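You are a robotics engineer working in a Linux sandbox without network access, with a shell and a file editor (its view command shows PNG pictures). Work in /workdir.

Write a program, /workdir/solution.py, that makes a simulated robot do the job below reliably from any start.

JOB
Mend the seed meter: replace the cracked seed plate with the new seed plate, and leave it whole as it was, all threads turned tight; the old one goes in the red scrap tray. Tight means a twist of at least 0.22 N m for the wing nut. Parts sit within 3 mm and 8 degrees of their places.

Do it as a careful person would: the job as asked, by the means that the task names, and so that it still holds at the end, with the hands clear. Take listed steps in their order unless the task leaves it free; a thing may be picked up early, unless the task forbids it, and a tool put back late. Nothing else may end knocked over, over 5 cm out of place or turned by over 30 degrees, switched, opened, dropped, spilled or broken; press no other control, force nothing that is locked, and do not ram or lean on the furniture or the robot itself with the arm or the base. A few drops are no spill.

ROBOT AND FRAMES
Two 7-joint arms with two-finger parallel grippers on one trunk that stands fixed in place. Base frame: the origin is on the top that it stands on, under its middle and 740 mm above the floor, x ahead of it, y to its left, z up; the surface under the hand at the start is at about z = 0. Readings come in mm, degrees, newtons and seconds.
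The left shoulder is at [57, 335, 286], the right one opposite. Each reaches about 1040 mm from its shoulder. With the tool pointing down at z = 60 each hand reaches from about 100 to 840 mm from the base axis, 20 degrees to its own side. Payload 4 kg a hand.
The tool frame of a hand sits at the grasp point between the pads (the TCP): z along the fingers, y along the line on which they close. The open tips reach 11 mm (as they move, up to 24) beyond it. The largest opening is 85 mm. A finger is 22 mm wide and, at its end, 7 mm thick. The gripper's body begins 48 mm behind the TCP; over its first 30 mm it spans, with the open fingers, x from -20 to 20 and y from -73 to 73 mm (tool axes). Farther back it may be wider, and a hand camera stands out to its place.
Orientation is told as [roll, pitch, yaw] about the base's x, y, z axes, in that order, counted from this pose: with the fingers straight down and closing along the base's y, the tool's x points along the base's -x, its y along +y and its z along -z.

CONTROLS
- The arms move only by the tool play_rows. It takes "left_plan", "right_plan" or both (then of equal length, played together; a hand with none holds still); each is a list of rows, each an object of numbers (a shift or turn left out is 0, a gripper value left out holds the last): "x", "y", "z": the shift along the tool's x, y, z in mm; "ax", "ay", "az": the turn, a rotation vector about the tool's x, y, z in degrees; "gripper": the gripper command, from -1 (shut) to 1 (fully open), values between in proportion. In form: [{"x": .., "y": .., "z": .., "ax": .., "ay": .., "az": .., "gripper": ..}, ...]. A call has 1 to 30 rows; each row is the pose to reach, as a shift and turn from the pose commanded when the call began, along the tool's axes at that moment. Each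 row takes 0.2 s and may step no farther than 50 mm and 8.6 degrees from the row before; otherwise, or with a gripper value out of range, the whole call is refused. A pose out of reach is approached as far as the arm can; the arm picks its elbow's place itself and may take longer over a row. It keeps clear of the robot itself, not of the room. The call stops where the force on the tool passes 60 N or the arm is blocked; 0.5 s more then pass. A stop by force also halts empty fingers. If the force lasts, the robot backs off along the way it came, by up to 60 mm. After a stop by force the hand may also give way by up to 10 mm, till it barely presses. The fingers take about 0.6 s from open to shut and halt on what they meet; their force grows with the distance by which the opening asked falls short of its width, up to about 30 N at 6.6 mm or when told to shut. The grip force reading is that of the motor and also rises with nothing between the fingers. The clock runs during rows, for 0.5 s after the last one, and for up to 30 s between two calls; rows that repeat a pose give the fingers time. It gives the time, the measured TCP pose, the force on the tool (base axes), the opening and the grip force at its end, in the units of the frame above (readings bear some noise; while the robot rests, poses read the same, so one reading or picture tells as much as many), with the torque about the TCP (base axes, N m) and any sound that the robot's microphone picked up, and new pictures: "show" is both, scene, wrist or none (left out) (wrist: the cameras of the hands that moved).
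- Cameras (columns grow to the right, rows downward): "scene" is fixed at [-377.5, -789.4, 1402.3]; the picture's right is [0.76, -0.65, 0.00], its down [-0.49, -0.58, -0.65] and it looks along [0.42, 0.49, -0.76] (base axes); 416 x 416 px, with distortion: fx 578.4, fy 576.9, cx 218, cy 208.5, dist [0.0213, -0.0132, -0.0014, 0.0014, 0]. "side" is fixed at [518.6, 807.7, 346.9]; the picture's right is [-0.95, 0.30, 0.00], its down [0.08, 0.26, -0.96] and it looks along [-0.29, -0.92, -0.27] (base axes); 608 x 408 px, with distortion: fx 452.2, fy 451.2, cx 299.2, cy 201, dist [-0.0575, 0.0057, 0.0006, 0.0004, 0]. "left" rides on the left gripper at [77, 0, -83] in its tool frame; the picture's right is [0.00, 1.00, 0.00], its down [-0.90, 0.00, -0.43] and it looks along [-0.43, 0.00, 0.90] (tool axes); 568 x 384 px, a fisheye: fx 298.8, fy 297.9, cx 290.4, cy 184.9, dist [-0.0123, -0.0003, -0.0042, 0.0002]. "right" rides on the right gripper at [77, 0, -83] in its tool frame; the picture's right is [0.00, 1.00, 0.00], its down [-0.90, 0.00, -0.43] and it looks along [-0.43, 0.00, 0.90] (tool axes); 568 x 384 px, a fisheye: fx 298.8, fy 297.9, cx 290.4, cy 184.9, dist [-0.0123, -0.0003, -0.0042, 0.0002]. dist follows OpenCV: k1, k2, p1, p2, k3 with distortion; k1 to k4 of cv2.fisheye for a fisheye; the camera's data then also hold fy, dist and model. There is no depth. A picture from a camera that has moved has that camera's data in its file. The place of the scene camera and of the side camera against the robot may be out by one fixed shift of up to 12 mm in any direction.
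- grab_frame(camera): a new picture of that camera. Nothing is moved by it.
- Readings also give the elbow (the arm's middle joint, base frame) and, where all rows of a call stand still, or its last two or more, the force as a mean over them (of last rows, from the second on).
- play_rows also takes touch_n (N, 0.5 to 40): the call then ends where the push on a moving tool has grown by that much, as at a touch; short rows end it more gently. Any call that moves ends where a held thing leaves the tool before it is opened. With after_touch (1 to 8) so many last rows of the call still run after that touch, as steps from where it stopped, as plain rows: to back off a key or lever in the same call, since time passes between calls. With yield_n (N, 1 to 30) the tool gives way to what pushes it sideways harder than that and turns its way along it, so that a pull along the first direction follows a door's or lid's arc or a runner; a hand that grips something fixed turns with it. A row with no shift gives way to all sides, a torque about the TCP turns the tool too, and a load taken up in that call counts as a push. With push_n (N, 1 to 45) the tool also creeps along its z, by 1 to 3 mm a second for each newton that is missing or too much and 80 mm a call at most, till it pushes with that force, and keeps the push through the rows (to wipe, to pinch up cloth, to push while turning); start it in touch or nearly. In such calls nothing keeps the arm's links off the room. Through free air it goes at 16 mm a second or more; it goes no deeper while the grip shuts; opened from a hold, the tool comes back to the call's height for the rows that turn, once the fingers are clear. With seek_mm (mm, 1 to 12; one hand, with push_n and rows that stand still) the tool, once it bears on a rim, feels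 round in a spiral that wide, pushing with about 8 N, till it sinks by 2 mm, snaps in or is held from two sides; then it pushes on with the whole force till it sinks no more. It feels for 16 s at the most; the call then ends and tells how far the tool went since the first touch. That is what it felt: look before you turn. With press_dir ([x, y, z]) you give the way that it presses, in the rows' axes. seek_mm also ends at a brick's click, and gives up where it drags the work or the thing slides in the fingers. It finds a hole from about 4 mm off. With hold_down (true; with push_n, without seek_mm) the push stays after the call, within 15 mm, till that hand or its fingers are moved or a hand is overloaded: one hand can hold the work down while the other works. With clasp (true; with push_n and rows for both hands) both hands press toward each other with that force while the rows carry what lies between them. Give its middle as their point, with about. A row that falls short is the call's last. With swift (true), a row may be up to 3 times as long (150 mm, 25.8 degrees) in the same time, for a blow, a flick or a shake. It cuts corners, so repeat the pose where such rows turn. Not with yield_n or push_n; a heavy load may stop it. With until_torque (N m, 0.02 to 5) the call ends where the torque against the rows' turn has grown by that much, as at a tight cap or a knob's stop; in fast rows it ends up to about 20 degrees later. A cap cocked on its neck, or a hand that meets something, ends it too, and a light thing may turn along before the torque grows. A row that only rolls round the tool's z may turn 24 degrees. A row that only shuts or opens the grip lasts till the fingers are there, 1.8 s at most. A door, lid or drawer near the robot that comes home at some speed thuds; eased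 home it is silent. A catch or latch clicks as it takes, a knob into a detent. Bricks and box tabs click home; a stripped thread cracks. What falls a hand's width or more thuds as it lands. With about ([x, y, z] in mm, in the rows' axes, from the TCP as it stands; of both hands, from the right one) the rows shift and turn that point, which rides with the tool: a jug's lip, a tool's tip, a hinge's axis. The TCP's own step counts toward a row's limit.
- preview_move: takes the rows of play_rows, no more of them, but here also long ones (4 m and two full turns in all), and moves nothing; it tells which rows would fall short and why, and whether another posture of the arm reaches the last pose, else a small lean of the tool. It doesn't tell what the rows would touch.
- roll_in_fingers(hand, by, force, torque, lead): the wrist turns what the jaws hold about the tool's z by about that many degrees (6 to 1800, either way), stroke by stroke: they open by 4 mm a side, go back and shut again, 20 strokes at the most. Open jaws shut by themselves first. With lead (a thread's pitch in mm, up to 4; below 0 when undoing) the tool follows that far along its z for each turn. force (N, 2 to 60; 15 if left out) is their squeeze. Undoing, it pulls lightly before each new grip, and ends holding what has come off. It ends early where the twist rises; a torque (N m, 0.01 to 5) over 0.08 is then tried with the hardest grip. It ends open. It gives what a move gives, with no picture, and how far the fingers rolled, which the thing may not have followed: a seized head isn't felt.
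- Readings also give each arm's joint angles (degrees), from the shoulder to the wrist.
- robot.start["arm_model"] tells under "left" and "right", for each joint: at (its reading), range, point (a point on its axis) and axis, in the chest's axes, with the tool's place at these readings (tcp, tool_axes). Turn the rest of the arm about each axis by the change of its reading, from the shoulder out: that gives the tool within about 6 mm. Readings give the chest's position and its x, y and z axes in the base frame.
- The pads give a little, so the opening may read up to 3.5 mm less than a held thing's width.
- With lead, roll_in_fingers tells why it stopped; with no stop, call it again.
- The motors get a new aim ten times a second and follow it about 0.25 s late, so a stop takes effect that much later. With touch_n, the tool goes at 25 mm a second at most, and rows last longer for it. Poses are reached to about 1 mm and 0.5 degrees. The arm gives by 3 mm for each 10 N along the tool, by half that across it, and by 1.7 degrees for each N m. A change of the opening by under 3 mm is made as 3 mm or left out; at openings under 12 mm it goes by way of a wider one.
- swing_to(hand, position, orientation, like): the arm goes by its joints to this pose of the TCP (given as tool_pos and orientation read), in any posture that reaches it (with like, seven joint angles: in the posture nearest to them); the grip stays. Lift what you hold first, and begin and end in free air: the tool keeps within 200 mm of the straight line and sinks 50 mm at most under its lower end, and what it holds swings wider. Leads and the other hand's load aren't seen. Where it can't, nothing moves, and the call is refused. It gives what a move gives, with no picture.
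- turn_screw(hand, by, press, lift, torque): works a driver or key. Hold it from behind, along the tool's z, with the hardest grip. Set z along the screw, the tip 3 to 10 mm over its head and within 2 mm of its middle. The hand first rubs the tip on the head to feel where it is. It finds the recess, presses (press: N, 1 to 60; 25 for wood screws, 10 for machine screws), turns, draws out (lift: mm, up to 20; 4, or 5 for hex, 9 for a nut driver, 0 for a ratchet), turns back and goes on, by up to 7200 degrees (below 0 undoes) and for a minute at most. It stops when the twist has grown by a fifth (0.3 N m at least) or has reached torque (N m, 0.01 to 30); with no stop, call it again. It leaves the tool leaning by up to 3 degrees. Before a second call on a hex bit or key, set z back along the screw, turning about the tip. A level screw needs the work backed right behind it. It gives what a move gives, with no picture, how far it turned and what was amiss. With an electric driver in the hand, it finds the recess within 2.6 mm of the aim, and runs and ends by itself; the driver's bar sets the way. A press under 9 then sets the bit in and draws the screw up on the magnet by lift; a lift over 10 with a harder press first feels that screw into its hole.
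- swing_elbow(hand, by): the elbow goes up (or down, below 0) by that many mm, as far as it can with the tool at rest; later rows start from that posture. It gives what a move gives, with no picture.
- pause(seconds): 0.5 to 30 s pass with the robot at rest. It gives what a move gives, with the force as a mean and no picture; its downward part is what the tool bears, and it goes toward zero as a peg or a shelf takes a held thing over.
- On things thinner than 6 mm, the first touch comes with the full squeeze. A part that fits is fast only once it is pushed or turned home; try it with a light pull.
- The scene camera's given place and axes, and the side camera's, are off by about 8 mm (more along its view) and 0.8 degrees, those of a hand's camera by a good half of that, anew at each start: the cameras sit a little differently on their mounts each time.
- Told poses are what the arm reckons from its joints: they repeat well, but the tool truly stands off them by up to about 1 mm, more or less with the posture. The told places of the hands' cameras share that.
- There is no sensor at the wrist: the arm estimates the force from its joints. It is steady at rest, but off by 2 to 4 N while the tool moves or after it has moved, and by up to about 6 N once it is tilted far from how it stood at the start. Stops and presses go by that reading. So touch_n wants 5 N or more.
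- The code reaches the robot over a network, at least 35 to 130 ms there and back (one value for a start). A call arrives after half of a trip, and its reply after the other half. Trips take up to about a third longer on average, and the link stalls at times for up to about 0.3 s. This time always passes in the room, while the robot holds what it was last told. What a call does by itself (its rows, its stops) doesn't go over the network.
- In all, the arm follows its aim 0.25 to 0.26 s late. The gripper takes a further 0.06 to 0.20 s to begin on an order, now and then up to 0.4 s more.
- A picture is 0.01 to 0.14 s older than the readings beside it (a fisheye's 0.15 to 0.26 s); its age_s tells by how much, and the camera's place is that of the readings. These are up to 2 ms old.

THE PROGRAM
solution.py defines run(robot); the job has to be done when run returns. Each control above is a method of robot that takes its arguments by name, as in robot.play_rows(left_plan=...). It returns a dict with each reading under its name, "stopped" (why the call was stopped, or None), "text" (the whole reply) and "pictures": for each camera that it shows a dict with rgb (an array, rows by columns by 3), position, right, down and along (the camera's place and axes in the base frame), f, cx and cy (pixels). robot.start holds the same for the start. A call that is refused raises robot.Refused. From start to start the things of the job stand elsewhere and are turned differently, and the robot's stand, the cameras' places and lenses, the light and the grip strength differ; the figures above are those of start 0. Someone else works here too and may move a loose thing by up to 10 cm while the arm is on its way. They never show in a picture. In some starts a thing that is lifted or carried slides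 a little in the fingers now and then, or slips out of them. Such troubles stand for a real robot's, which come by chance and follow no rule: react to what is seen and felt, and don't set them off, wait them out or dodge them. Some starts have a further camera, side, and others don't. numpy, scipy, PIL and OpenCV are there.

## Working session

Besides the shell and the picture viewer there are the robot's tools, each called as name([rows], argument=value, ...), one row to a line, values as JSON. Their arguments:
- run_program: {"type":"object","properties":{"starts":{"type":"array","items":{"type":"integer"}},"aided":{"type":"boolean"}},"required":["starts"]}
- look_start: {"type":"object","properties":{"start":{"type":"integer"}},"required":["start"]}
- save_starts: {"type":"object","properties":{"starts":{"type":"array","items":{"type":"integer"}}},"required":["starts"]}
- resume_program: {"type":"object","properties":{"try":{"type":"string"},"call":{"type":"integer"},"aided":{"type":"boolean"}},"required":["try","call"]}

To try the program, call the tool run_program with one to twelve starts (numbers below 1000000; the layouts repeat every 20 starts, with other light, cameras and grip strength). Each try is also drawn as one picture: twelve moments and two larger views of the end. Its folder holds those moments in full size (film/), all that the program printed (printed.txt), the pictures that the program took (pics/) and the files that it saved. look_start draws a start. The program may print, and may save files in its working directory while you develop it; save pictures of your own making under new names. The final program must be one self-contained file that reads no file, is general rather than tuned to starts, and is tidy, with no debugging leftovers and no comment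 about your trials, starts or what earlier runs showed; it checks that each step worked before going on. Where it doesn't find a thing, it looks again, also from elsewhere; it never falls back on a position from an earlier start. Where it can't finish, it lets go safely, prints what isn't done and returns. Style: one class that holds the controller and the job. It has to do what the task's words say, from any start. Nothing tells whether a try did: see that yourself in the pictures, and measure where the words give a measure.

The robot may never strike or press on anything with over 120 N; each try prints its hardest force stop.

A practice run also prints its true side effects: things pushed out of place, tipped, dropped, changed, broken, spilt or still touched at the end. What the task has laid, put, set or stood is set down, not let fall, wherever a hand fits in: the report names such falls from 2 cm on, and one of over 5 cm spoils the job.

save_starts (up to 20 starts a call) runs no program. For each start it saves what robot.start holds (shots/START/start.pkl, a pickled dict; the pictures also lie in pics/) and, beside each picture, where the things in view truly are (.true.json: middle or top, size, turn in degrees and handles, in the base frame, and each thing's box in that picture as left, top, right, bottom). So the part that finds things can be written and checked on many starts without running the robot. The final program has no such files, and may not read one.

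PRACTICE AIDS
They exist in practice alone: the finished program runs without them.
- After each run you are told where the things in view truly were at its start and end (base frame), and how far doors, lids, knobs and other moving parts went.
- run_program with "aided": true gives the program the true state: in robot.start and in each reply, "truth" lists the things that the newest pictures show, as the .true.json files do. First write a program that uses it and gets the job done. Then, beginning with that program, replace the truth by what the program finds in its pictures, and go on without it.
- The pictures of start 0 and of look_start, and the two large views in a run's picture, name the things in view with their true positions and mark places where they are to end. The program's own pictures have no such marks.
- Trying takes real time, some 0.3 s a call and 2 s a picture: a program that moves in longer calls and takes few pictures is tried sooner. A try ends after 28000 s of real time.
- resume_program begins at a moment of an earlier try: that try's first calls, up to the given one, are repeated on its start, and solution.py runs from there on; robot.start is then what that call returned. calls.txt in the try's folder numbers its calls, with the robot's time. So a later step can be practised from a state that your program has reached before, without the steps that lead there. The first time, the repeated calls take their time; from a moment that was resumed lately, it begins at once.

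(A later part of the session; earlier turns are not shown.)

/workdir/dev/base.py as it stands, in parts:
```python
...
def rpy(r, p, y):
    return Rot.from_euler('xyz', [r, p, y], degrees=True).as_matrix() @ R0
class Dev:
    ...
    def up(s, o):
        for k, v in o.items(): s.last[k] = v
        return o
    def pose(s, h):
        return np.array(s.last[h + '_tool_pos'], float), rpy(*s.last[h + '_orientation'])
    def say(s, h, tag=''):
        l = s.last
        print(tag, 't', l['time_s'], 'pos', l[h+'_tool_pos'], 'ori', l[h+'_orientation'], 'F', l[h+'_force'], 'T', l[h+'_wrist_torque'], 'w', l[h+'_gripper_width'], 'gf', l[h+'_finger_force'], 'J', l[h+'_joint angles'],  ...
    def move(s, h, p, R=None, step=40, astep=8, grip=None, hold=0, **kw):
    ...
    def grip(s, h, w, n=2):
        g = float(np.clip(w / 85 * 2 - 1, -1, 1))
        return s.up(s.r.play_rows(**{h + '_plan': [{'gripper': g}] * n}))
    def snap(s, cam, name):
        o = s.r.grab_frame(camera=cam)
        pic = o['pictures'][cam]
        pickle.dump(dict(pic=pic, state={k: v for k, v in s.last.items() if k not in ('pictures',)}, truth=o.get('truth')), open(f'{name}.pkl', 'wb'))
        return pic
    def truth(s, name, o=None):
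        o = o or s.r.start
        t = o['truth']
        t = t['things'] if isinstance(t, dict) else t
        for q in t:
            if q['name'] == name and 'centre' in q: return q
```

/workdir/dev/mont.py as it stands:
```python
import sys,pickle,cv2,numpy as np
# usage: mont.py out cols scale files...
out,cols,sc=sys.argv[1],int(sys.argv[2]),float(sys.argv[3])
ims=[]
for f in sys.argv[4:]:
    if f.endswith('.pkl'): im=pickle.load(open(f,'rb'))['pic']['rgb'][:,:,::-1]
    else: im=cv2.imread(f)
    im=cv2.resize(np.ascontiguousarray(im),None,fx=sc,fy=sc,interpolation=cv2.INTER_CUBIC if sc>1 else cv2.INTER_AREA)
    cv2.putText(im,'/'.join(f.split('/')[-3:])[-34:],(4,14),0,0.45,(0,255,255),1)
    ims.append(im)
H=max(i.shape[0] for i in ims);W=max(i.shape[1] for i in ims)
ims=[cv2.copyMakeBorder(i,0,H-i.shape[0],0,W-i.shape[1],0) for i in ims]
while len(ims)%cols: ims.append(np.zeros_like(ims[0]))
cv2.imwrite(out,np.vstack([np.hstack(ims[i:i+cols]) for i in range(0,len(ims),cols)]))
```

View /workdir/v/a.png

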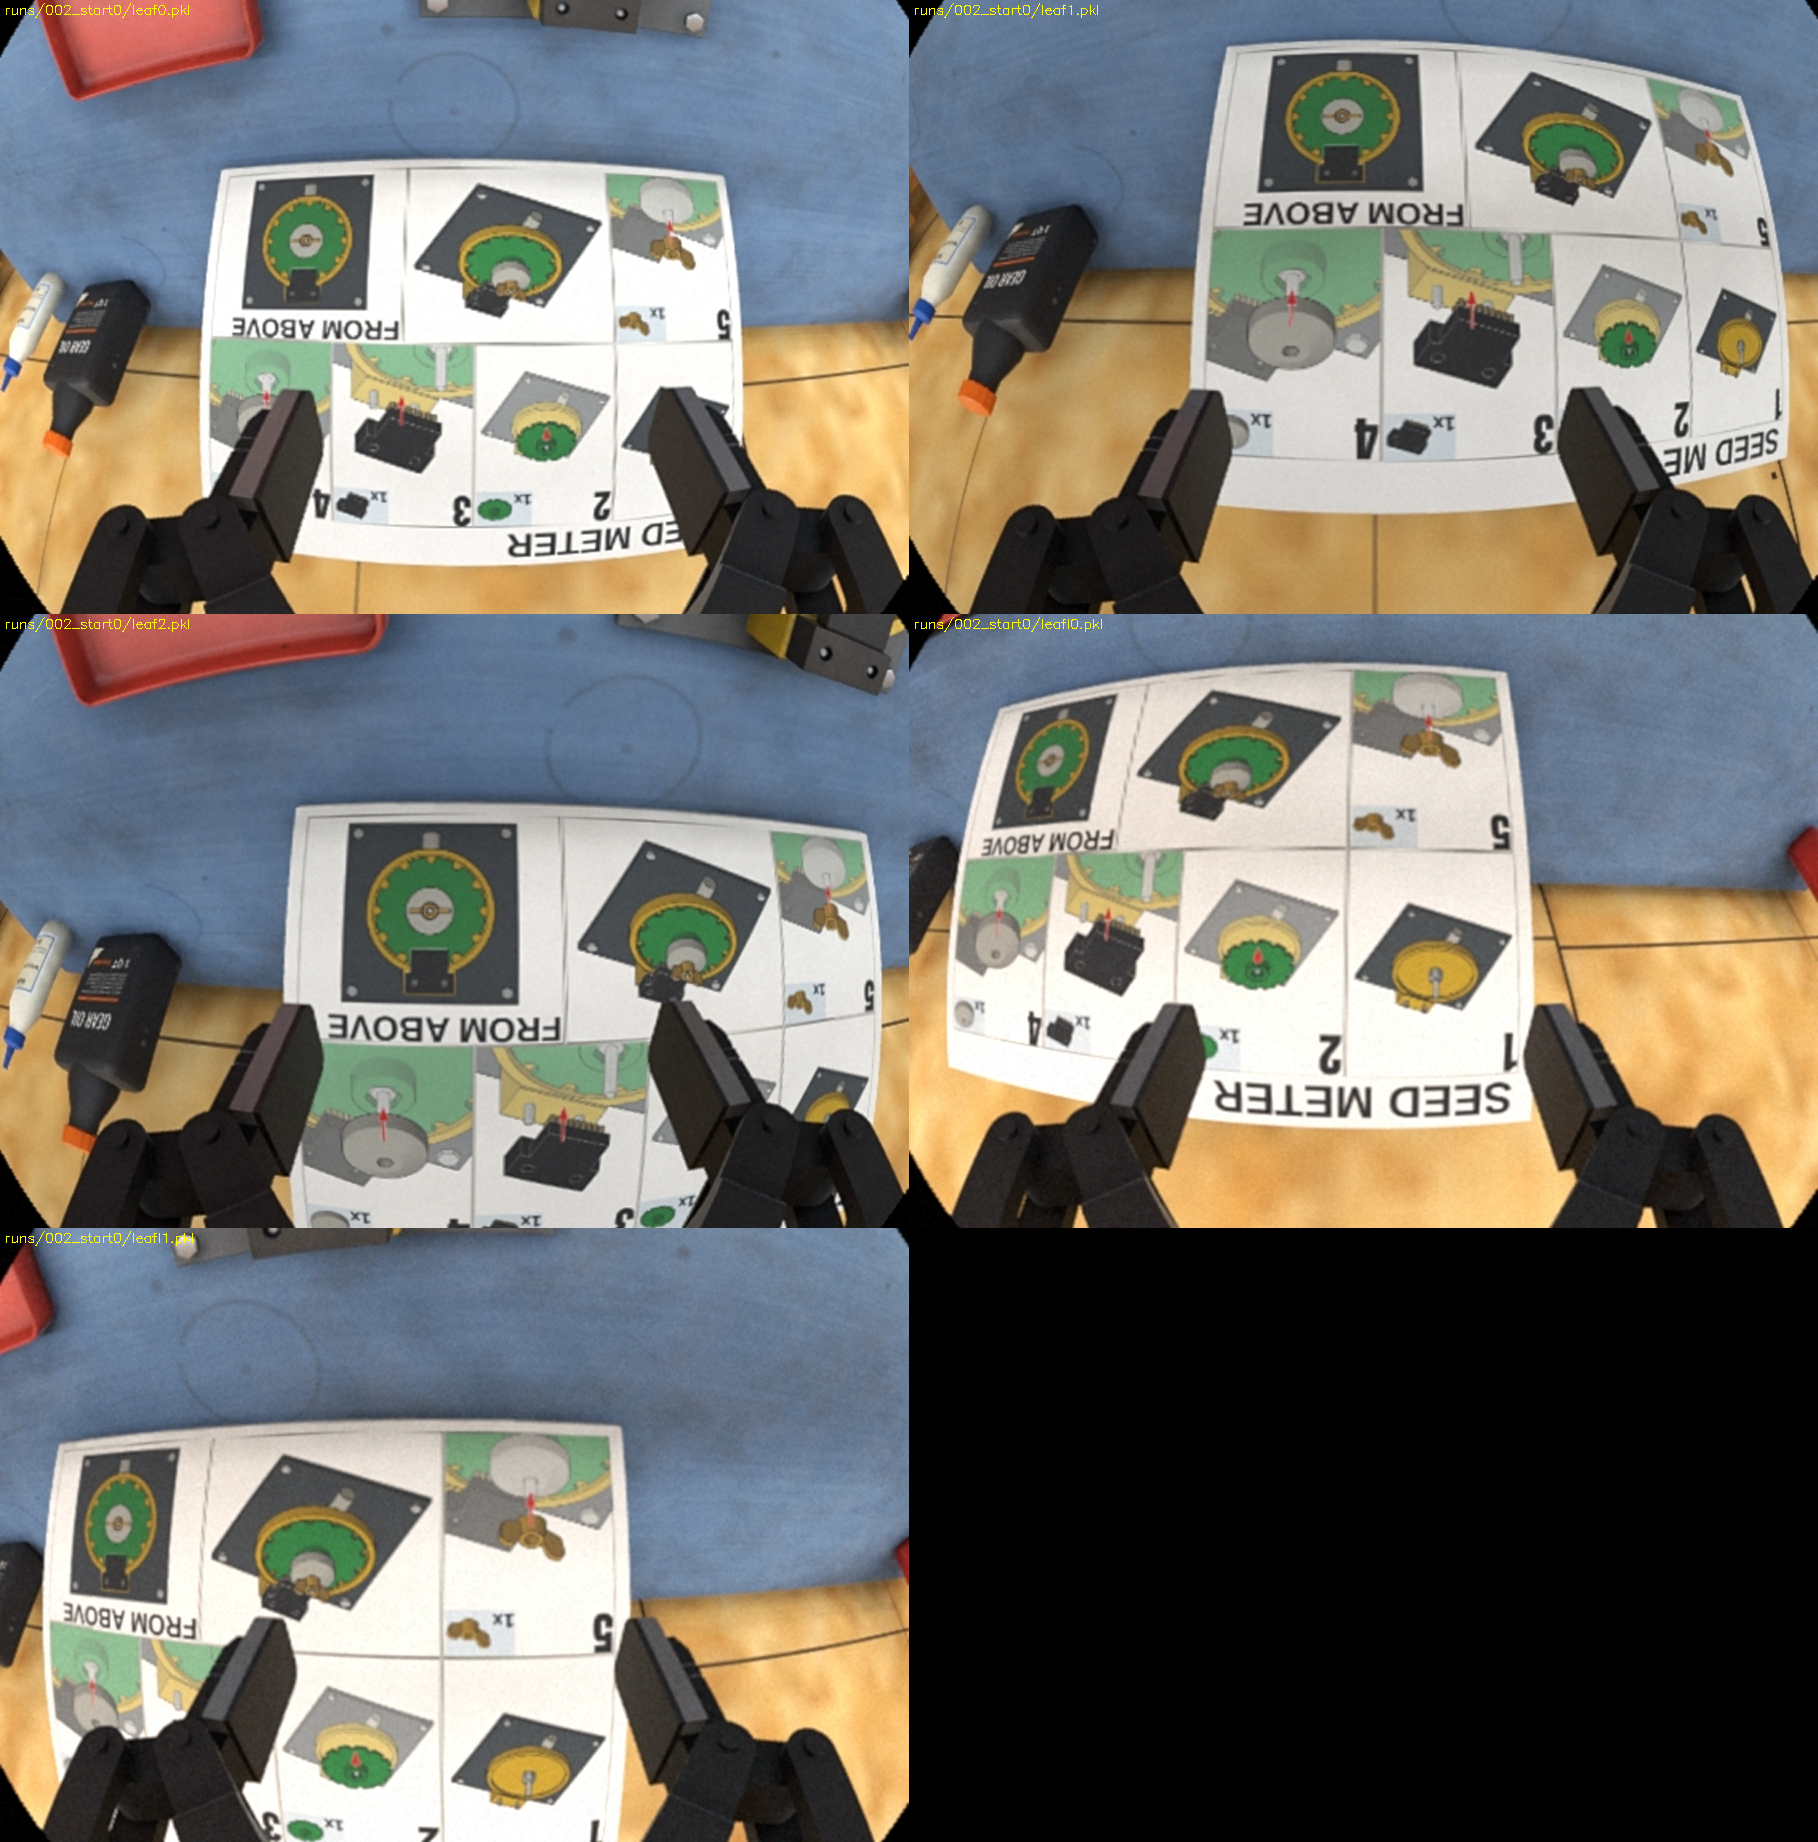

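View /workdir/v/b.png

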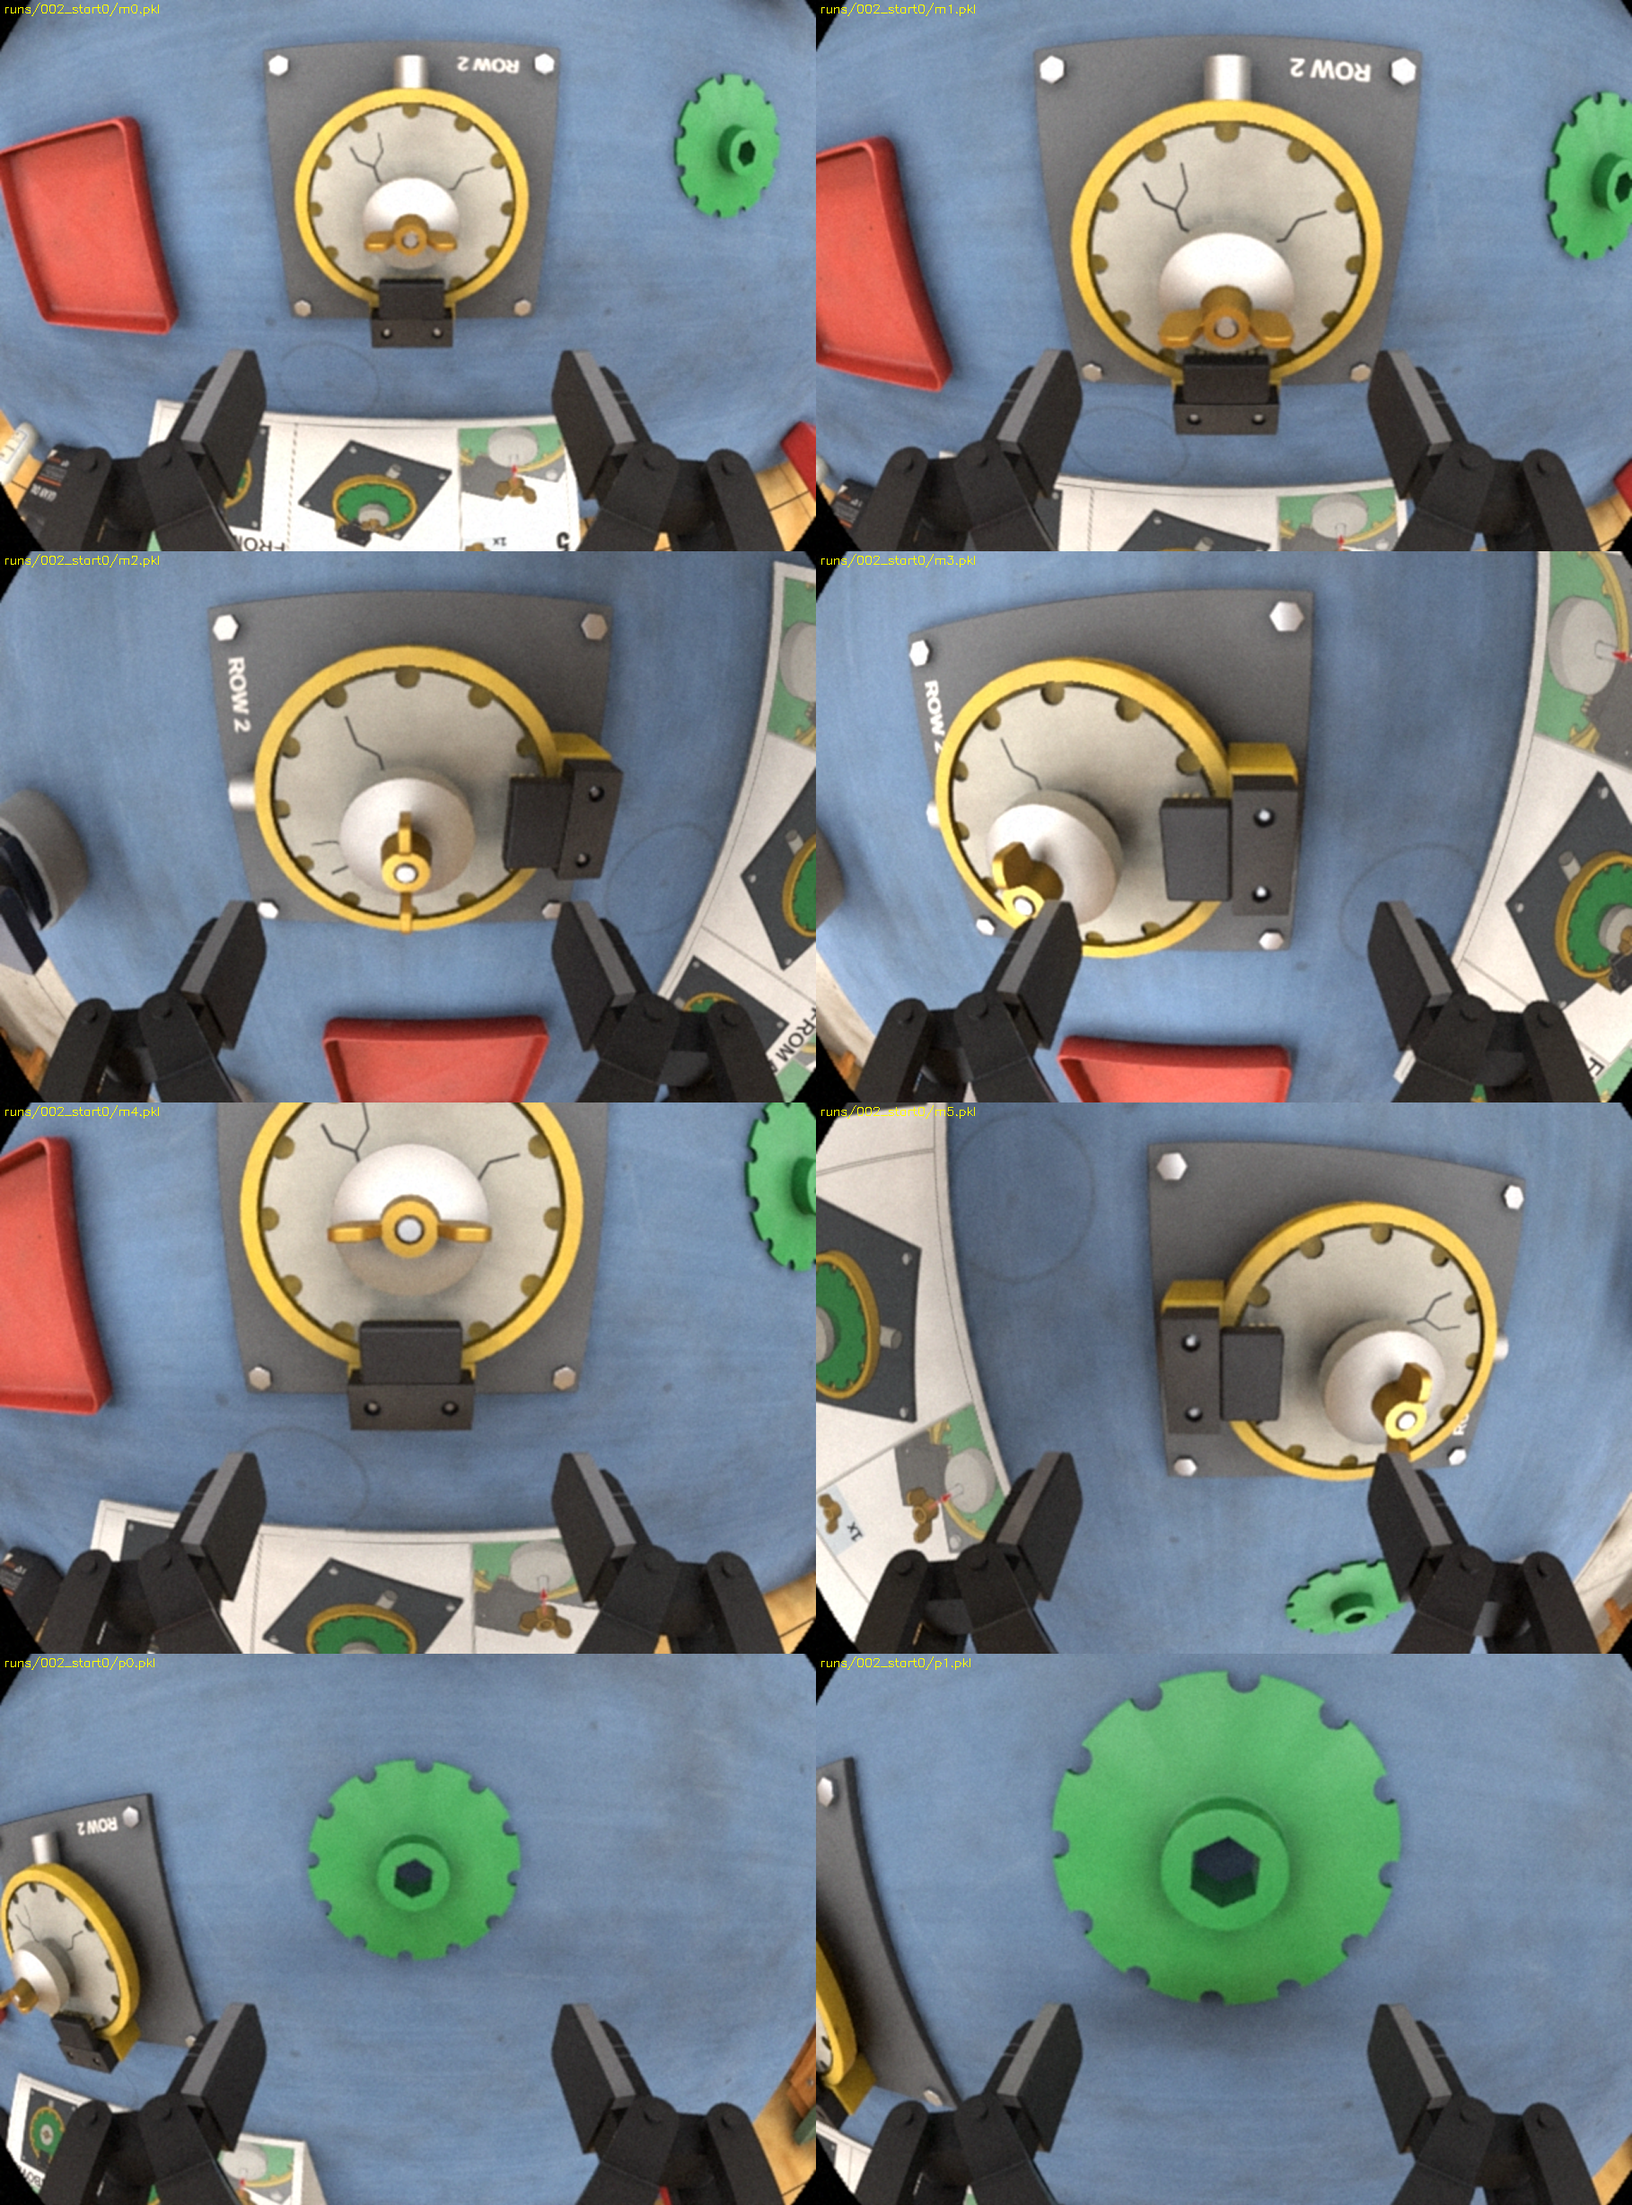

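```bash
cd /workdir; cat > dev/e2.py <<'EOF'
def run(robot):
    d = Dev(robot)
    d.move('right',[350,-330,300],rpy(0,0,0))
    h='left'
    def tr(name):
        o=robot.grab_frame(camera=h); t=d.truth(name,o); print('   truth',t and (t['centre'],t['yaw'],t['tilt']))
    d.move(h,[290,50,200],rpy(0,0,90))
    d.move(h,[290,50,140],rpy(0,0,90),hold=2); d.snap(h,'a0')
    d.grip(h,40)
    d.move(h,[290,50,106],rpy(0,0,90),hold=2); d.say(h); d.snap(h,'a1')
    d.grip(h,0); d.say(h,'gripped'); d.snap(h,'a2')
    for k in range(8):
        rows=[{'az':-a} for a in (3,6,9,12,15,18)] if k==0 else None
        if rows:
            for a in range(4):
                o=d.up(robot.play_rows(left_plan=[{'az':-3},{'az':-5},{'az':-5},{'az':-5}])); d.say(h,'turn'); 
            tr('wing nut')
            o=d.up(robot.play_rows(left_plan=[{'az':-20*i} for i in range(1,9)])); d.say(h,'turn')
        else:
            o=d.up(robot.play_rows(left_plan=[{'az':-22.5*i,'z':-0.08*i} for i in range(1,9)])); d.say(h,'turn')
        tr('wing nut')
        o=d.up(robot.play_rows(left_plan=[{'z':-1},{'z':-2},{'z':-2},{'z':-2}])); d.say(h,'pull'); tr('wing nut')
        if abs(o['left_force'][2])<2.0 and k>1:
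            print(o['text']); break
        o=d.up(robot.play_rows(left_plan=[{'z':2}])); 
        d.grip(h,60,1)
        o=d.up(robot.play_rows(left_plan=[{'az':22.5*i} for i in range(1,9)])); d.say(h,'back')
        d.grip(h,0,1); d.say(h,'gripped')
    d.snap(h,'a3')
EOF
cat dev/base.py dev/e2.py > solution.py
```

```text
(no output)
```

run_program(starts=[0], aided=true)

```text
start 0: the program ran to its end; ended at 101 s after 79 calls; force stops 0; side effects: meter nut is still touched; picture: runs/003_start0/film.png
truly, at the start (base frame, mm): seed plate middle [243.0, 304.0, 11.0], turned 145.0 degrees; cut-off brush middle [355.0, 50.0, 51.0], turned -90.0 degrees; hub cone middle [290.0, 50.0, 68.0], turned -90.0 degrees; wing nut middle [290.0, 50.0, 89.0], turned -90.0 degrees; cracked seed plate middle [290.0, 50.0, 47.0], turned -90.0 degrees; red scrap tray top [310.0, -240.0, 4.0], turned -90.0 degrees; leaflet middle [601.0, -11.0, 133.0], turned -91.0 degrees; red scrap tray middle [310.0, -240.0, 13.0], turned -90.0 degrees
truly, at the end (base frame, mm): seed plate middle [243.0, 304.0, 11.0], turned 145.0 degrees; cut-off brush middle [355.0, 50.0, 51.0], turned -90.0 degrees; hub cone middle [290.0, 50.0, 68.0], turned -90.0 degrees; wing nut middle [290.0, 50.0, 94.0], turned -113.0 degrees; cracked seed plate middle [290.0, 50.0, 47.0], turned -90.0 degrees; red scrap tray top [310.0, -240.0, 4.0], turned -90.0 degrees; red scrap tray middle [310.0, -240.0, 13.0], turned -90.0 degrees; leaflet middle [601.0, -11.0, 133.0], turned -91.0 degrees; oil bottle middle [665.0, -450.0, 109.0], turned -84.0 degrees; squeeze bottle middle [642.0, -570.0, 86.0], turned -71.0 degrees
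ipped t 69.8 pos [290.2, 49.9, 108.6] ori [0.0, -0.2, 90.2] F [0.1, -1.8, 2.0] T [0.3, -0.02, -0.05] w 17.2 gf 30.0 J [18.0, 32.6, -45.4, 117.3, 33.7, 43.9, 5.5] stop None
turn t 72.5 pos [289.9, 49.9, 109.4] ori [0.1, 0.2, -89.5] F [2.6, 3.5, -0.6] T [0.36, 0.01, -0.14] w 17.2 gf 29.7 J [101.7, 52.4, 85.5, 120.2, -57.6, 68.7, -79.7] stop None
   truth ([290.0, 50.0, 93.0], -113.0, 0)
pull t 73.9 pos [289.9, 49.9, 109.4] ori [0.0, 0.3, -89.5] F [2.0, 1.9, -3.5] T [0.38, 0.02, -0.13] w 17.2 gf 29.8 J [101.6, 52.4, 85.5, 120.1, -57.6, 68.8, -79.7] stop None
   truth ([290.0, 50.0, 93.0], -113.0, 0)
back t 79.2 pos [290.1, 49.6, 108.9] ori [0.0, 0.0, 89.8] F [-1.6, -0.9, 1.2] T [0.16, -0.19, -0.06] w 59.6 gf 0.0 J [17.6, 32.6, -45.9, 117.4, 34.0, 43.9, 5.7] stop None
gripped t 80.4 pos [290.1, 49.8, 108.7] ori [0.0, 0.0, 90.1] F [-0.2, -0.5, -0.1] T [0.18, -0.06, 0.01] w 16.8 gf 30.1 J [17.7, 32.6, -45.7, 117.5, 33.9, 43.8, 5.5] stop None
turn t 83.1 pos [290.0, 50.0, 109.9] ori [0.2, 0.1, -89.6] F [1.3, 4.3, 0.4] T [-0.13, 0.11, -0.17] w 17.2 gf 30.0 J [101.7, 52.3, 85.6, 120.4, -57.8, 68.6, -79.5] stop None
   truth ([290.0, 50.0, 93.0], 67.0, 0)
pull t 84.6 pos [290.0, 50.0, 109.9] ori [0.2, 0.1, -89.6] F [2.4, 3.5, -4.8] T [-0.15, 0.03, -0.19] w 17.2 gf 29.8 J [101.8, 52.3, 85.6, 120.4, -57.8, 68.5, -79.5] stop None
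   truth ([290.0, 50.0, 93.0], 67.0, 0)
back t 89.8 pos [290.4, 49.7, 109.4] ori [-0.1, -0.1, 89.6] F [1.0, 0.5, -0.1] T [-0.03, 0.05, 0.0] w 59.6 gf 0.1 J [17.6, 32.6, -46.0, 117.4, 34.1, 44.0, 5.7] stop None
gripped t 91.1 pos [290.2, 49.9, 109.6] ori [-0.1, -0.1, 90.0] F [0.5, 0.9, -0.5] T [-0.05, -0.13, -0.09] w 16.8 gf 30.0 J [17.7, 32.5, -45.8, 117.4, 33.9, 44.0, 5.6] stop None
turn t 93.9 pos [290.0, 50.1, 110.8] ori [0.2, 0.1, -89.5] F [4.0, 2.4, -1.0] T [0.17, 0.41, -0.1] w 17.2 gf 30.1 J [101.8, 52.1, 85.6, 120.3, -57.5, 68.6, -79.7] stop None
   truth ([290.0, 50.0, 94.0], -113.0, 0)
pull t 95.3 pos [290.0, 50.1, 110.8] ori [0.2, 0.1, -89.4] F [5.0, 1.4, -6.1] T [0.15, 0.4, -0.1] w 17.2 gf 29.7 J [101.8, 52.1, 85.6, 120.4, -57.6, 68.5, -79.8] stop None
   truth ([290.0, 50.0, 94.0], -113.0, 0)
back t 100.2 pos [290.0, 49.8, 110.8] ori [0.0, 0.3, 89.9] F [1.0, -1.5, 0.0] T [0.21, 0.06, -0.06] w 59.6 gf 0.0 J [17.3, 32.3, -46.1, 117.6, 33.6, 43.7, 5.9] stop None
gripped t 101.3 pos [290.3, 49.8, 110.7] ori [0.0, 0.2, 90.0] F [2.0, -1.5, 0.3] T [0.18, -0.06, -0.06] w 16.8 gf 29.5 J [17.4, 32.3, -45.9, 117.6, 33.6, 43.7, 5.9] stop None
```

```bash
cd /workdir; R=runs/003_start0; head -40 $R/printed.txt | cut -c1-220; python3 dev/mont.py v/a.png 2 1.3 $R/a?.pkl
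```

```text
 t 11.2 pos [289.4, 50.3, 105.8] ori [-0.1, -0.2, 90.0] F [2.0, 1.9, 1.6] T [-0.11, 0.26, 0.02] w 40.0 gf 0.0 J [47.7, 24.8, -3.8, 118.8, 3.0, 36.6, 36.5] stop None
gripped t 12.7 pos [290.1, 50.2, 106.2] ori [-0.1, -0.2, 90.0] F [4.4, 2.2, 1.1] T [-0.19, 0.22, -0.01] w 18.4 gf 29.8 J [47.7, 24.8, -3.7, 118.7, 3.0, 36.6, 36.5] stop None
turn t 14.1 pos [290.1, 50.1, 106.2] ori [-0.2, -0.2, 95.3] F [2.1, 1.6, 3.6] T [0.06, -0.23, -0.09] w 18.4 gf 29.7 J [48.8, 24.8, -2.3, 118.7, 2.0, 36.7, 32.1] stop None
turn t 15.5 pos [290.1, 50.1, 106.3] ori [0.0, -0.2, 100.2] F [2.4, 0.5, 1.7] T [0.16, -0.14, -0.09] w 18.4 gf 29.5 J [49.5, 24.7, -1.2, 118.7, 1.0, 36.7, 28.4] stop None
turn t 16.8 pos [290.1, 50.1, 106.3] ori [0.0, -0.2, 105.2] F [3.0, 1.9, 1.4] T [0.05, -0.06, -0.04] w 18.4 gf 29.6 J [50.5, 24.7, 0.1, 118.7, 0.0, 36.8, 24.4] stop None
turn t 18.2 pos [290.1, 50.1, 106.3] ori [0.1, -0.2, 110.1] F [2.2, 1.3, 2.0] T [0.02, -0.18, -0.09] w 18.4 gf 30.3 J [51.4, 24.7, 1.3, 118.7, -0.9, 36.9, 20.5] stop None
   truth ([290.0, 50.0, 89.0], -70.0, 0)
turn t 20.9 pos [289.9, 49.8, 107.2] ori [0.0, -0.1, -89.6] F [0.6, -1.3, 2.2] T [0.58, -0.01, -0.19] w 18.4 gf 30.0 J [101.4, 52.7, 85.5, 120.6, -58.5, 68.8, -78.7] stop None
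   truth ([290.0, 50.0, 90.0], 88.0, 0)
pull t 22.3 pos [290.0, 49.8, 107.2] ori [0.0, -0.1, -89.7] F [0.8, -3.2, -3.2] T [0.55, -0.03, -0.13] w 18.4 gf 30.1 J [101.3, 52.7, 85.4, 120.6, -58.4, 68.8, -78.7] stop None
   truth ([290.0, 50.0, 90.0], 88.0, 0)
back t 26.9 pos [290.7, 49.4, 106.6] ori [-0.1, -0.1, 90.2] F [-0.7, -1.3, 0.2] T [0.24, -0.03, 0.01] w 59.6 gf 0.0 J [18.3, 32.7, -45.0, 117.5, 34.0, 43.4, 5.4] stop None
gripped t 28.1 pos [290.2, 49.7, 106.5] ori [-0.1, -0.1, 89.9] F [-1.1, -2.0, -0.4] T [0.27, -0.11, -0.04] w 18.4 gf 29.6 J [18.4, 32.6, -44.9, 117.7, 34.0, 43.2, 5.5] stop None
turn t 30.9 pos [290.0, 49.1, 108.1] ori [0.2, -0.1, -89.7] F [2.5, 2.3, -0.8] T [-0.03, 0.01, -0.06] w 16.8 gf 29.8 J [101.7, 52.7, 85.7, 120.5, -58.3, 68.7, -79.0] stop None
   truth ([290.0, 50.0, 90.0], -112.0, 0)
pull t 32.3 pos [290.0, 49.1, 108.1] ori [0.2, 0.0, -89.5] F [2.3, 1.6, -3.2] T [-0.03, -0.06, 0.0] w 16.8 gf 29.5 J [101.7, 52.7, 85.7, 120.5, -58.3, 68.8, -79.2] stop None
   truth ([290.0, 50.0, 90.0], -112.0, 0)
back t 37.0 pos [290.5, 49.9, 106.8] ori [-0.2, -0.1, 89.7] F [-0.8, -0.3, 1.5] T [0.04, -0.11, 0.01] w 60.0 gf 0.1 J [18.2, 32.7, -45.2, 117.6, 34.2, 43.4, 5.5] stop None
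gripped t 38.4 pos [290.2, 49.1, 106.9] ori [-0.2, -0.1, 90.0] F [3.3, 0.2, 0.9] T [-0.12, 0.02, -0.05] w 16.8 gf 29.3 J [18.5, 32.6, -45.0, 117.5, 34.0, 43.4, 5.3] stop None
turn t 41.1 pos [290.0, 50.6, 107.9] ori [0.1, 0.0, -90.1] F [1.5, 0.5, -1.3] T [0.4, -0.07, -0.15] w 17.2 gf 29.2 J [101.5, 52.5, 85.4, 120.6, -58.1, 68.5, -78.5] stop None
   truth ([290.0, 50.0, 91.0], 67.0, 0)
pull t 42.5 pos [290.0, 50.6, 107.9] ori [0.2, 0.0, -89.8] F [2.5, -0.4, -6.3] T [0.35, -0.1, -0.19] w 17.2 gf 30.0 J [101.6, 52.5, 85.4, 120.6, -58.1, 68.5, -78.8] stop None
   truth ([290.0, 50.0, 91.0], 67.0, 0)
back t 47.2 pos [289.9, 49.7, 107.0] ori [-0.1, -0.2, 89.6] F [0.5, -1.8, 1.3] T [0.27, 0.1, -0.08] w 60.0 gf 0.0 J [18.2, 32.7, -45.4, 117.5, 34.2, 43.7, 5.5] stop None
gripped t 48.5 pos [290.0, 49.6, 106.8] ori [-0.1, -0.2, 90.1] F [1.3, -0.4, 0.5] T [0.07, -0.09, -0.05] w 17.2 gf 29.6 J [18.4, 32.7, -45.1, 117.5, 34.0, 43.6, 5.2] stop None
turn t 51.2 pos [290.1, 50.3, 107.9] ori [0.1, 0.1, -89.8] F [3.0, 1.7, 1.9] T [0.33, 0.13, -0.17] w 17.2 gf 29.9 J [101.6, 52.5, 85.4, 120.5, -58.0, 68.5, -79.1] stop None
   truth ([290.0, 50.0, 91.0], -113.0, 0)
pull t 52.7 pos [290.1, 50.3, 107.9] ori [0.2, 0.1, -89.6] F [4.0, 0.8, -3.2] T [0.33, 0.09, -0.16] w 17.2 gf 30.1 J [101.7, 52.5, 85.5, 120.5, -58.0, 68.5, -79.3] stop None
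   truth ([290.0, 50.0, 91.0], -113.0, 0)
back t 58.3 pos [290.2, 49.9, 108.2] ori [-0.2, 0.0, 89.6] F [0.7, -0.9, 0.8] T [0.12, -0.01, 0.02] w 60.0 gf 0.1 J [18.0, 32.5, -45.5, 117.6, 34.0, 43.6, 5.8] stop None
gripped t 59.5 pos [290.2, 49.2, 108.2] ori [-0.1, 0.0, 90.2] F [-0.3, -2.1, 0.1] T [0.17, -0.18, -0.01] w 16.8 gf 29.9 J [18.2, 32.5, -45.2, 117.5, 33.8, 43.5, 5.5] stop None
turn t 62.1 pos [290.0, 51.0, 109.1] ori [0.1, 0.1, -89.7] F [3.0, 3.0, -0.3] T [0.13, 0.36, -0.1] w 17.2 gf 29.7 J [101.6, 52.3, 85.4, 120.5, -57.8, 68.5, -79.2] stop None
   truth ([290.0, 50.0, 92.0], 67.0, 0)
pull t 63.6 pos [290.0, 51.0, 109.1] ori [0.1, 0.1, -89.6] F [4.0, 1.6, -2.7] T [0.17, 0.31, -0.09] w 17.2 gf 29.9 J [101.6, 52.3, 85.5, 120.5, -57.8, 68.5, -79.4] stop None
   truth ([290.0, 50.0, 92.0], 67.0, 0)
back t 68.4 pos [289.7, 49.6, 108.4] ori [0.0, -0.1, 89.8] F [0.6, -1.1, 2.3] T [0.15, 0.05, -0.17] w 60.0 gf 0.0 J [17.9, 32.6, -45.6, 117.4, 33.9, 43.8, 5.6] stop None
gripped t 69.8 pos [290.2, 49.9, 108.6] ori [0.0, -0.2, 90.2] F [0.1, -1.8, 2.0] T [0.3, -0.02, -0.05] w 17.2 gf 30.0 J [18.0, 32.6, -45.4, 117.3, 33.7, 43.9, 5.5] stop None
turn t 72.5 pos [289.9, 49.9, 109.4] ori [0.1, 0.2, -89.5] F [2.6, 3.5, -0.6] T [0.36, 0.01, -0.14] w 17.2 gf 29.7 J [101.7, 52.4, 85.5, 120.2, -57.6, 68.7, -79.7] stop None
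   truth ([290.0, 50.0, 93.0], -113.0, 0)
pull t 73.9 pos [289.9, 49.9, 109.4] ori [0.0, 0.3, -89.5] F [2.0, 1.9, -3.5] T [0.38, 0.02, -0.13] w 17.2 gf 29.8 J [101.6, 52.4, 85.5, 120.1, -57.6, 68.8, -79.7] stop None
```

View /workdir/v/a.png

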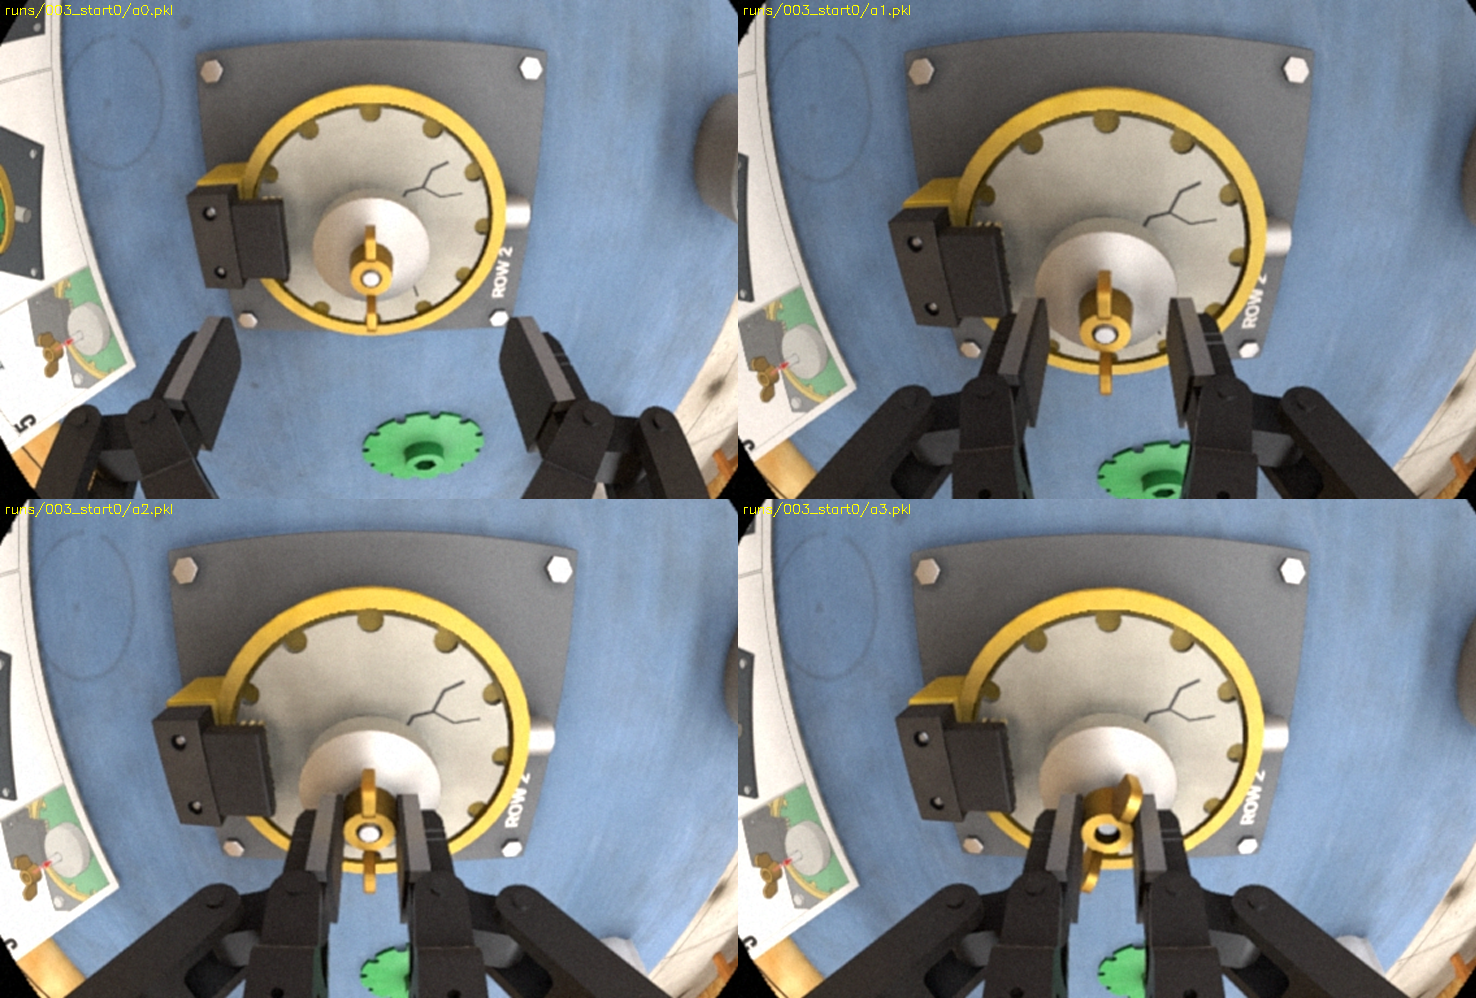

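```bash
cd /workdir; cat > dev/e3.py <<'EOF'
def run(robot):
    t0=time.time()
    d = Dev(robot)
    d.move('right',[350,-330,300],rpy(0,0,0))
    h='left'
    def tr(name):
        o=robot.grab_frame(camera=h); t=d.truth(name,o); print('   truth',t and (t['centre'],t['yaw'],t['tilt']))
    g=lambda w: w/85*2-1
    d.move(h,[290,50,200],rpy(0,0,-67.5),grip=g(58))
    d.move(h,[290,50,106],rpy(0,0,-67.5),hold=2); d.move(h,[290,50,106],rpy(0,0,-67.5),hold=1); d.say(h)
    for k in range(40):
        z0=d.last[h+'_tool_pos'][2]
        rows=[{'gripper':-1}]+[{'az':-22.5*i,'z':-2.6*i/8} for i in range(1,9)]+[{'az':-180,'z':-2.6}]*2
        o=d.up(robot.play_rows(left_plan=rows)); d.say(h,f'turn {k}')
        rise=o[h+'_tool_pos'][2]-z0
        print('   rise',round(rise,2), 'real',round(time.time()-t0))
        if k%4==0: tr('wing nut')
        if rise>2.2:
            o=d.up(robot.play_rows(left_plan=[{'z':-2},{'z':-4},{'z':-4},{'z':-4}])); d.say(h,f'pull'); tr('wing nut')
            if o[h+'_tool_pos'][2]-z0>5.5: break
            o=d.up(robot.play_rows(left_plan=[{'z':4}]))
        rows=[{'z':2},{'z':2,'gripper':g(58)}]+[{'z':2,'az':22.5*i} for i in range(1,9)]
        o=d.up(robot.play_rows(left_plan=rows))
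    print(o['text'])
    d.snap(h,'a3')
    p,R=d.pose(h)
    d.move(h,p+[0,0,25],R,step=10); d.snap(h,'a4'); tr('wing nut')
EOF
cat dev/base.py dev/e3.py > solution.py
```

```text
(no output)
```

run_program(starts=[0], aided=true)

```text
start 0: the program ran to its end; ended at 107 s after 39 calls; force stops 0; side effects: meter nut is still touched; picture: runs/004_start0/film.png
truly, at the start (base frame, mm): seed plate middle [243.0, 304.0, 11.0], turned 145.0 degrees; cut-off brush middle [355.0, 50.0, 51.0], turned -90.0 degrees; hub cone middle [290.0, 50.0, 68.0], turned -90.0 degrees; wing nut middle [290.0, 50.0, 89.0], turned -90.0 degrees; cracked seed plate middle [290.0, 50.0, 47.0], turned -90.0 degrees; red scrap tray top [310.0, -240.0, 4.0], turned -90.0 degrees; leaflet middle [601.0, -11.0, 133.0], turned -91.0 degrees; red scrap tray middle [310.0, -240.0, 13.0], turned -90.0 degrees
truly, at the end (base frame, mm): seed plate middle [243.0, 304.0, 11.0], turned 145.0 degrees; cut-off brush middle [355.0, 50.0, 51.0], turned -90.0 degrees; hub cone middle [290.0, 50.0, 68.0], turned -90.0 degrees; wing nut middle [290.0, 50.0, 129.0], turned 89.0 degrees; cracked seed plate middle [290.0, 50.0, 47.0], turned -90.0 degrees; red scrap tray top [310.0, -240.0, 4.0], turned -90.0 degrees; red scrap tray middle [310.0, -240.0, 13.0], turned -90.0 degrees; leaflet middle [601.0, -11.0, 133.0], turned -91.0 degrees; oil bottle middle [665.0, -450.0, 109.0], turned -84.0 degrees; squeeze bottle middle [642.0, -570.0, 86.0], turned -71.0 degrees
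13.0] F [-0.4, 4.2, -5.9] T [0.27, -0.08, -0.1] w 17.2 gf 30.2 J [97.6, 40.7, 71.3, 120.1, -48.2, 56.0, 67.5] stop None
   rise 0.9 real 168
turn 7 t 64.7 pos [289.9, 50.7, 111.6] ori [0.1, -0.1, 113.0] F [-0.5, 6.2, -4.7] T [0.17, 0.09, -0.1] w 17.2 gf 30.1 J [97.5, 40.5, 71.2, 120.2, -48.0, 55.8, 67.4] stop None
   rise 1.4 real 185
turn 8 t 72.4 pos [289.8, 50.5, 112.3] ori [0.1, -0.2, 112.8] F [0.2, 5.0, -2.8] T [0.26, 0.35, -0.06] w 17.2 gf 29.9 J [97.4, 40.3, 70.9, 119.9, -47.5, 55.9, 67.1] stop None
   rise 0.9 real 201
   truth ([290.0, 50.0, 95.0], 90.0, 0)
turn 9 t 80.1 pos [289.8, 50.9, 112.7] ori [0.1, -0.1, 113.0] F [-0.3, 5.4, -2.6] T [0.2, 0.21, -0.02] w 17.2 gf 29.4 J [97.5, 40.0, 70.9, 120.1, -47.4, 55.6, 66.9] stop None
   rise 0.7 real 219
turn 10 t 87.2 pos [289.9, 50.6, 113.7] ori [0.2, -0.1, 112.9] F [-0.4, 5.0, -3.3] T [0.17, 0.29, -0.02] w 17.2 gf 29.7 J [97.4, 40.0, 71.0, 119.9, -47.4, 55.9, 67.0] stop None
   rise 0.4 real 235
turn 11 t 94.8 pos [290.0, 50.8, 114.0] ori [0.2, -0.2, 112.7] F [-0.9, 5.7, -3.1] T [0.08, 0.13, -0.14] w 17.2 gf 29.7 J [97.4, 39.8, 70.8, 119.9, -47.0, 55.8, 66.8] stop None
   rise 0.9 real 250
turn 12 t 102.9 pos [290.4, 50.3, 116.2] ori [0.1, 0.3, 112.3] F [-0.7, -1.0, 0.9] T [0.21, -0.06, -0.04] w 16.8 gf 29.6 J [97.4, 39.1, 70.5, 120.0, -46.6, 55.2, 66.8] stop None
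   rise 2.7 real 268
   truth ([290.0, 50.0, 99.0], 89.0, 0)
pull t 105.1 pos [291.5, 49.9, 120.7] ori [0.1, 0.2, 112.2] F [0.2, -0.5, -0.8] T [0.09, -0.02, -0.01] w 16.8 gf 29.7 J [97.6, 38.7, 70.9, 119.5, -45.8, 55.8, 66.2] stop None
   truth ([291.0, 50.0, 103.0], 89.0, 0)
time_s: 105.1
left_tool_pos: [291.5, 49.9, 120.7]
left_orientation: [0.1, 0.2, 112.2]
left_force: [0.2, -0.5, -0.8]
left_mean force: [0.07, -2.07, -0.41]
left_wrist_torque: [0.09, -0.02, -0.01]
left_gripper_width: 16.8
left_finger_force: 29.7
left_joint angles: [97.6, 38.7, 70.9, 119.5, -45.8, 55.8, 66.2]
left_elbow: [33.9, 63.0, 611.0]
right_tool_pos: [350.2, -329.8, 299.9]
right_orientation: [-0.1, 0.0, 0.0]
right_force: [1.9, -0.6, -1.7]
right_mean force: [1.84, -0.51, -1.7]
right_wrist_torque: [0.02, 0.33, -0.09]
right_gripper_width: 85.1
right_finger_force: 0.0
right_joint angles: [-71.2, 31.1, -104.5, 107.7, 30.4, 82.1, 139.8]
right_elbow: [116.1, -535.0, 649.0]
left joints allow a turn about the tool's z of: [230.0, -270.0]
chest position: [0.0, 0.2, 285.8]
chest axes: [[1.0, 0.0, 0.0], [0.0, 1.0, 0.0], [0.0, 0.0, 1.0]]
   truth ([290.0, 50.0, 129.0], 89.0, 0)
```

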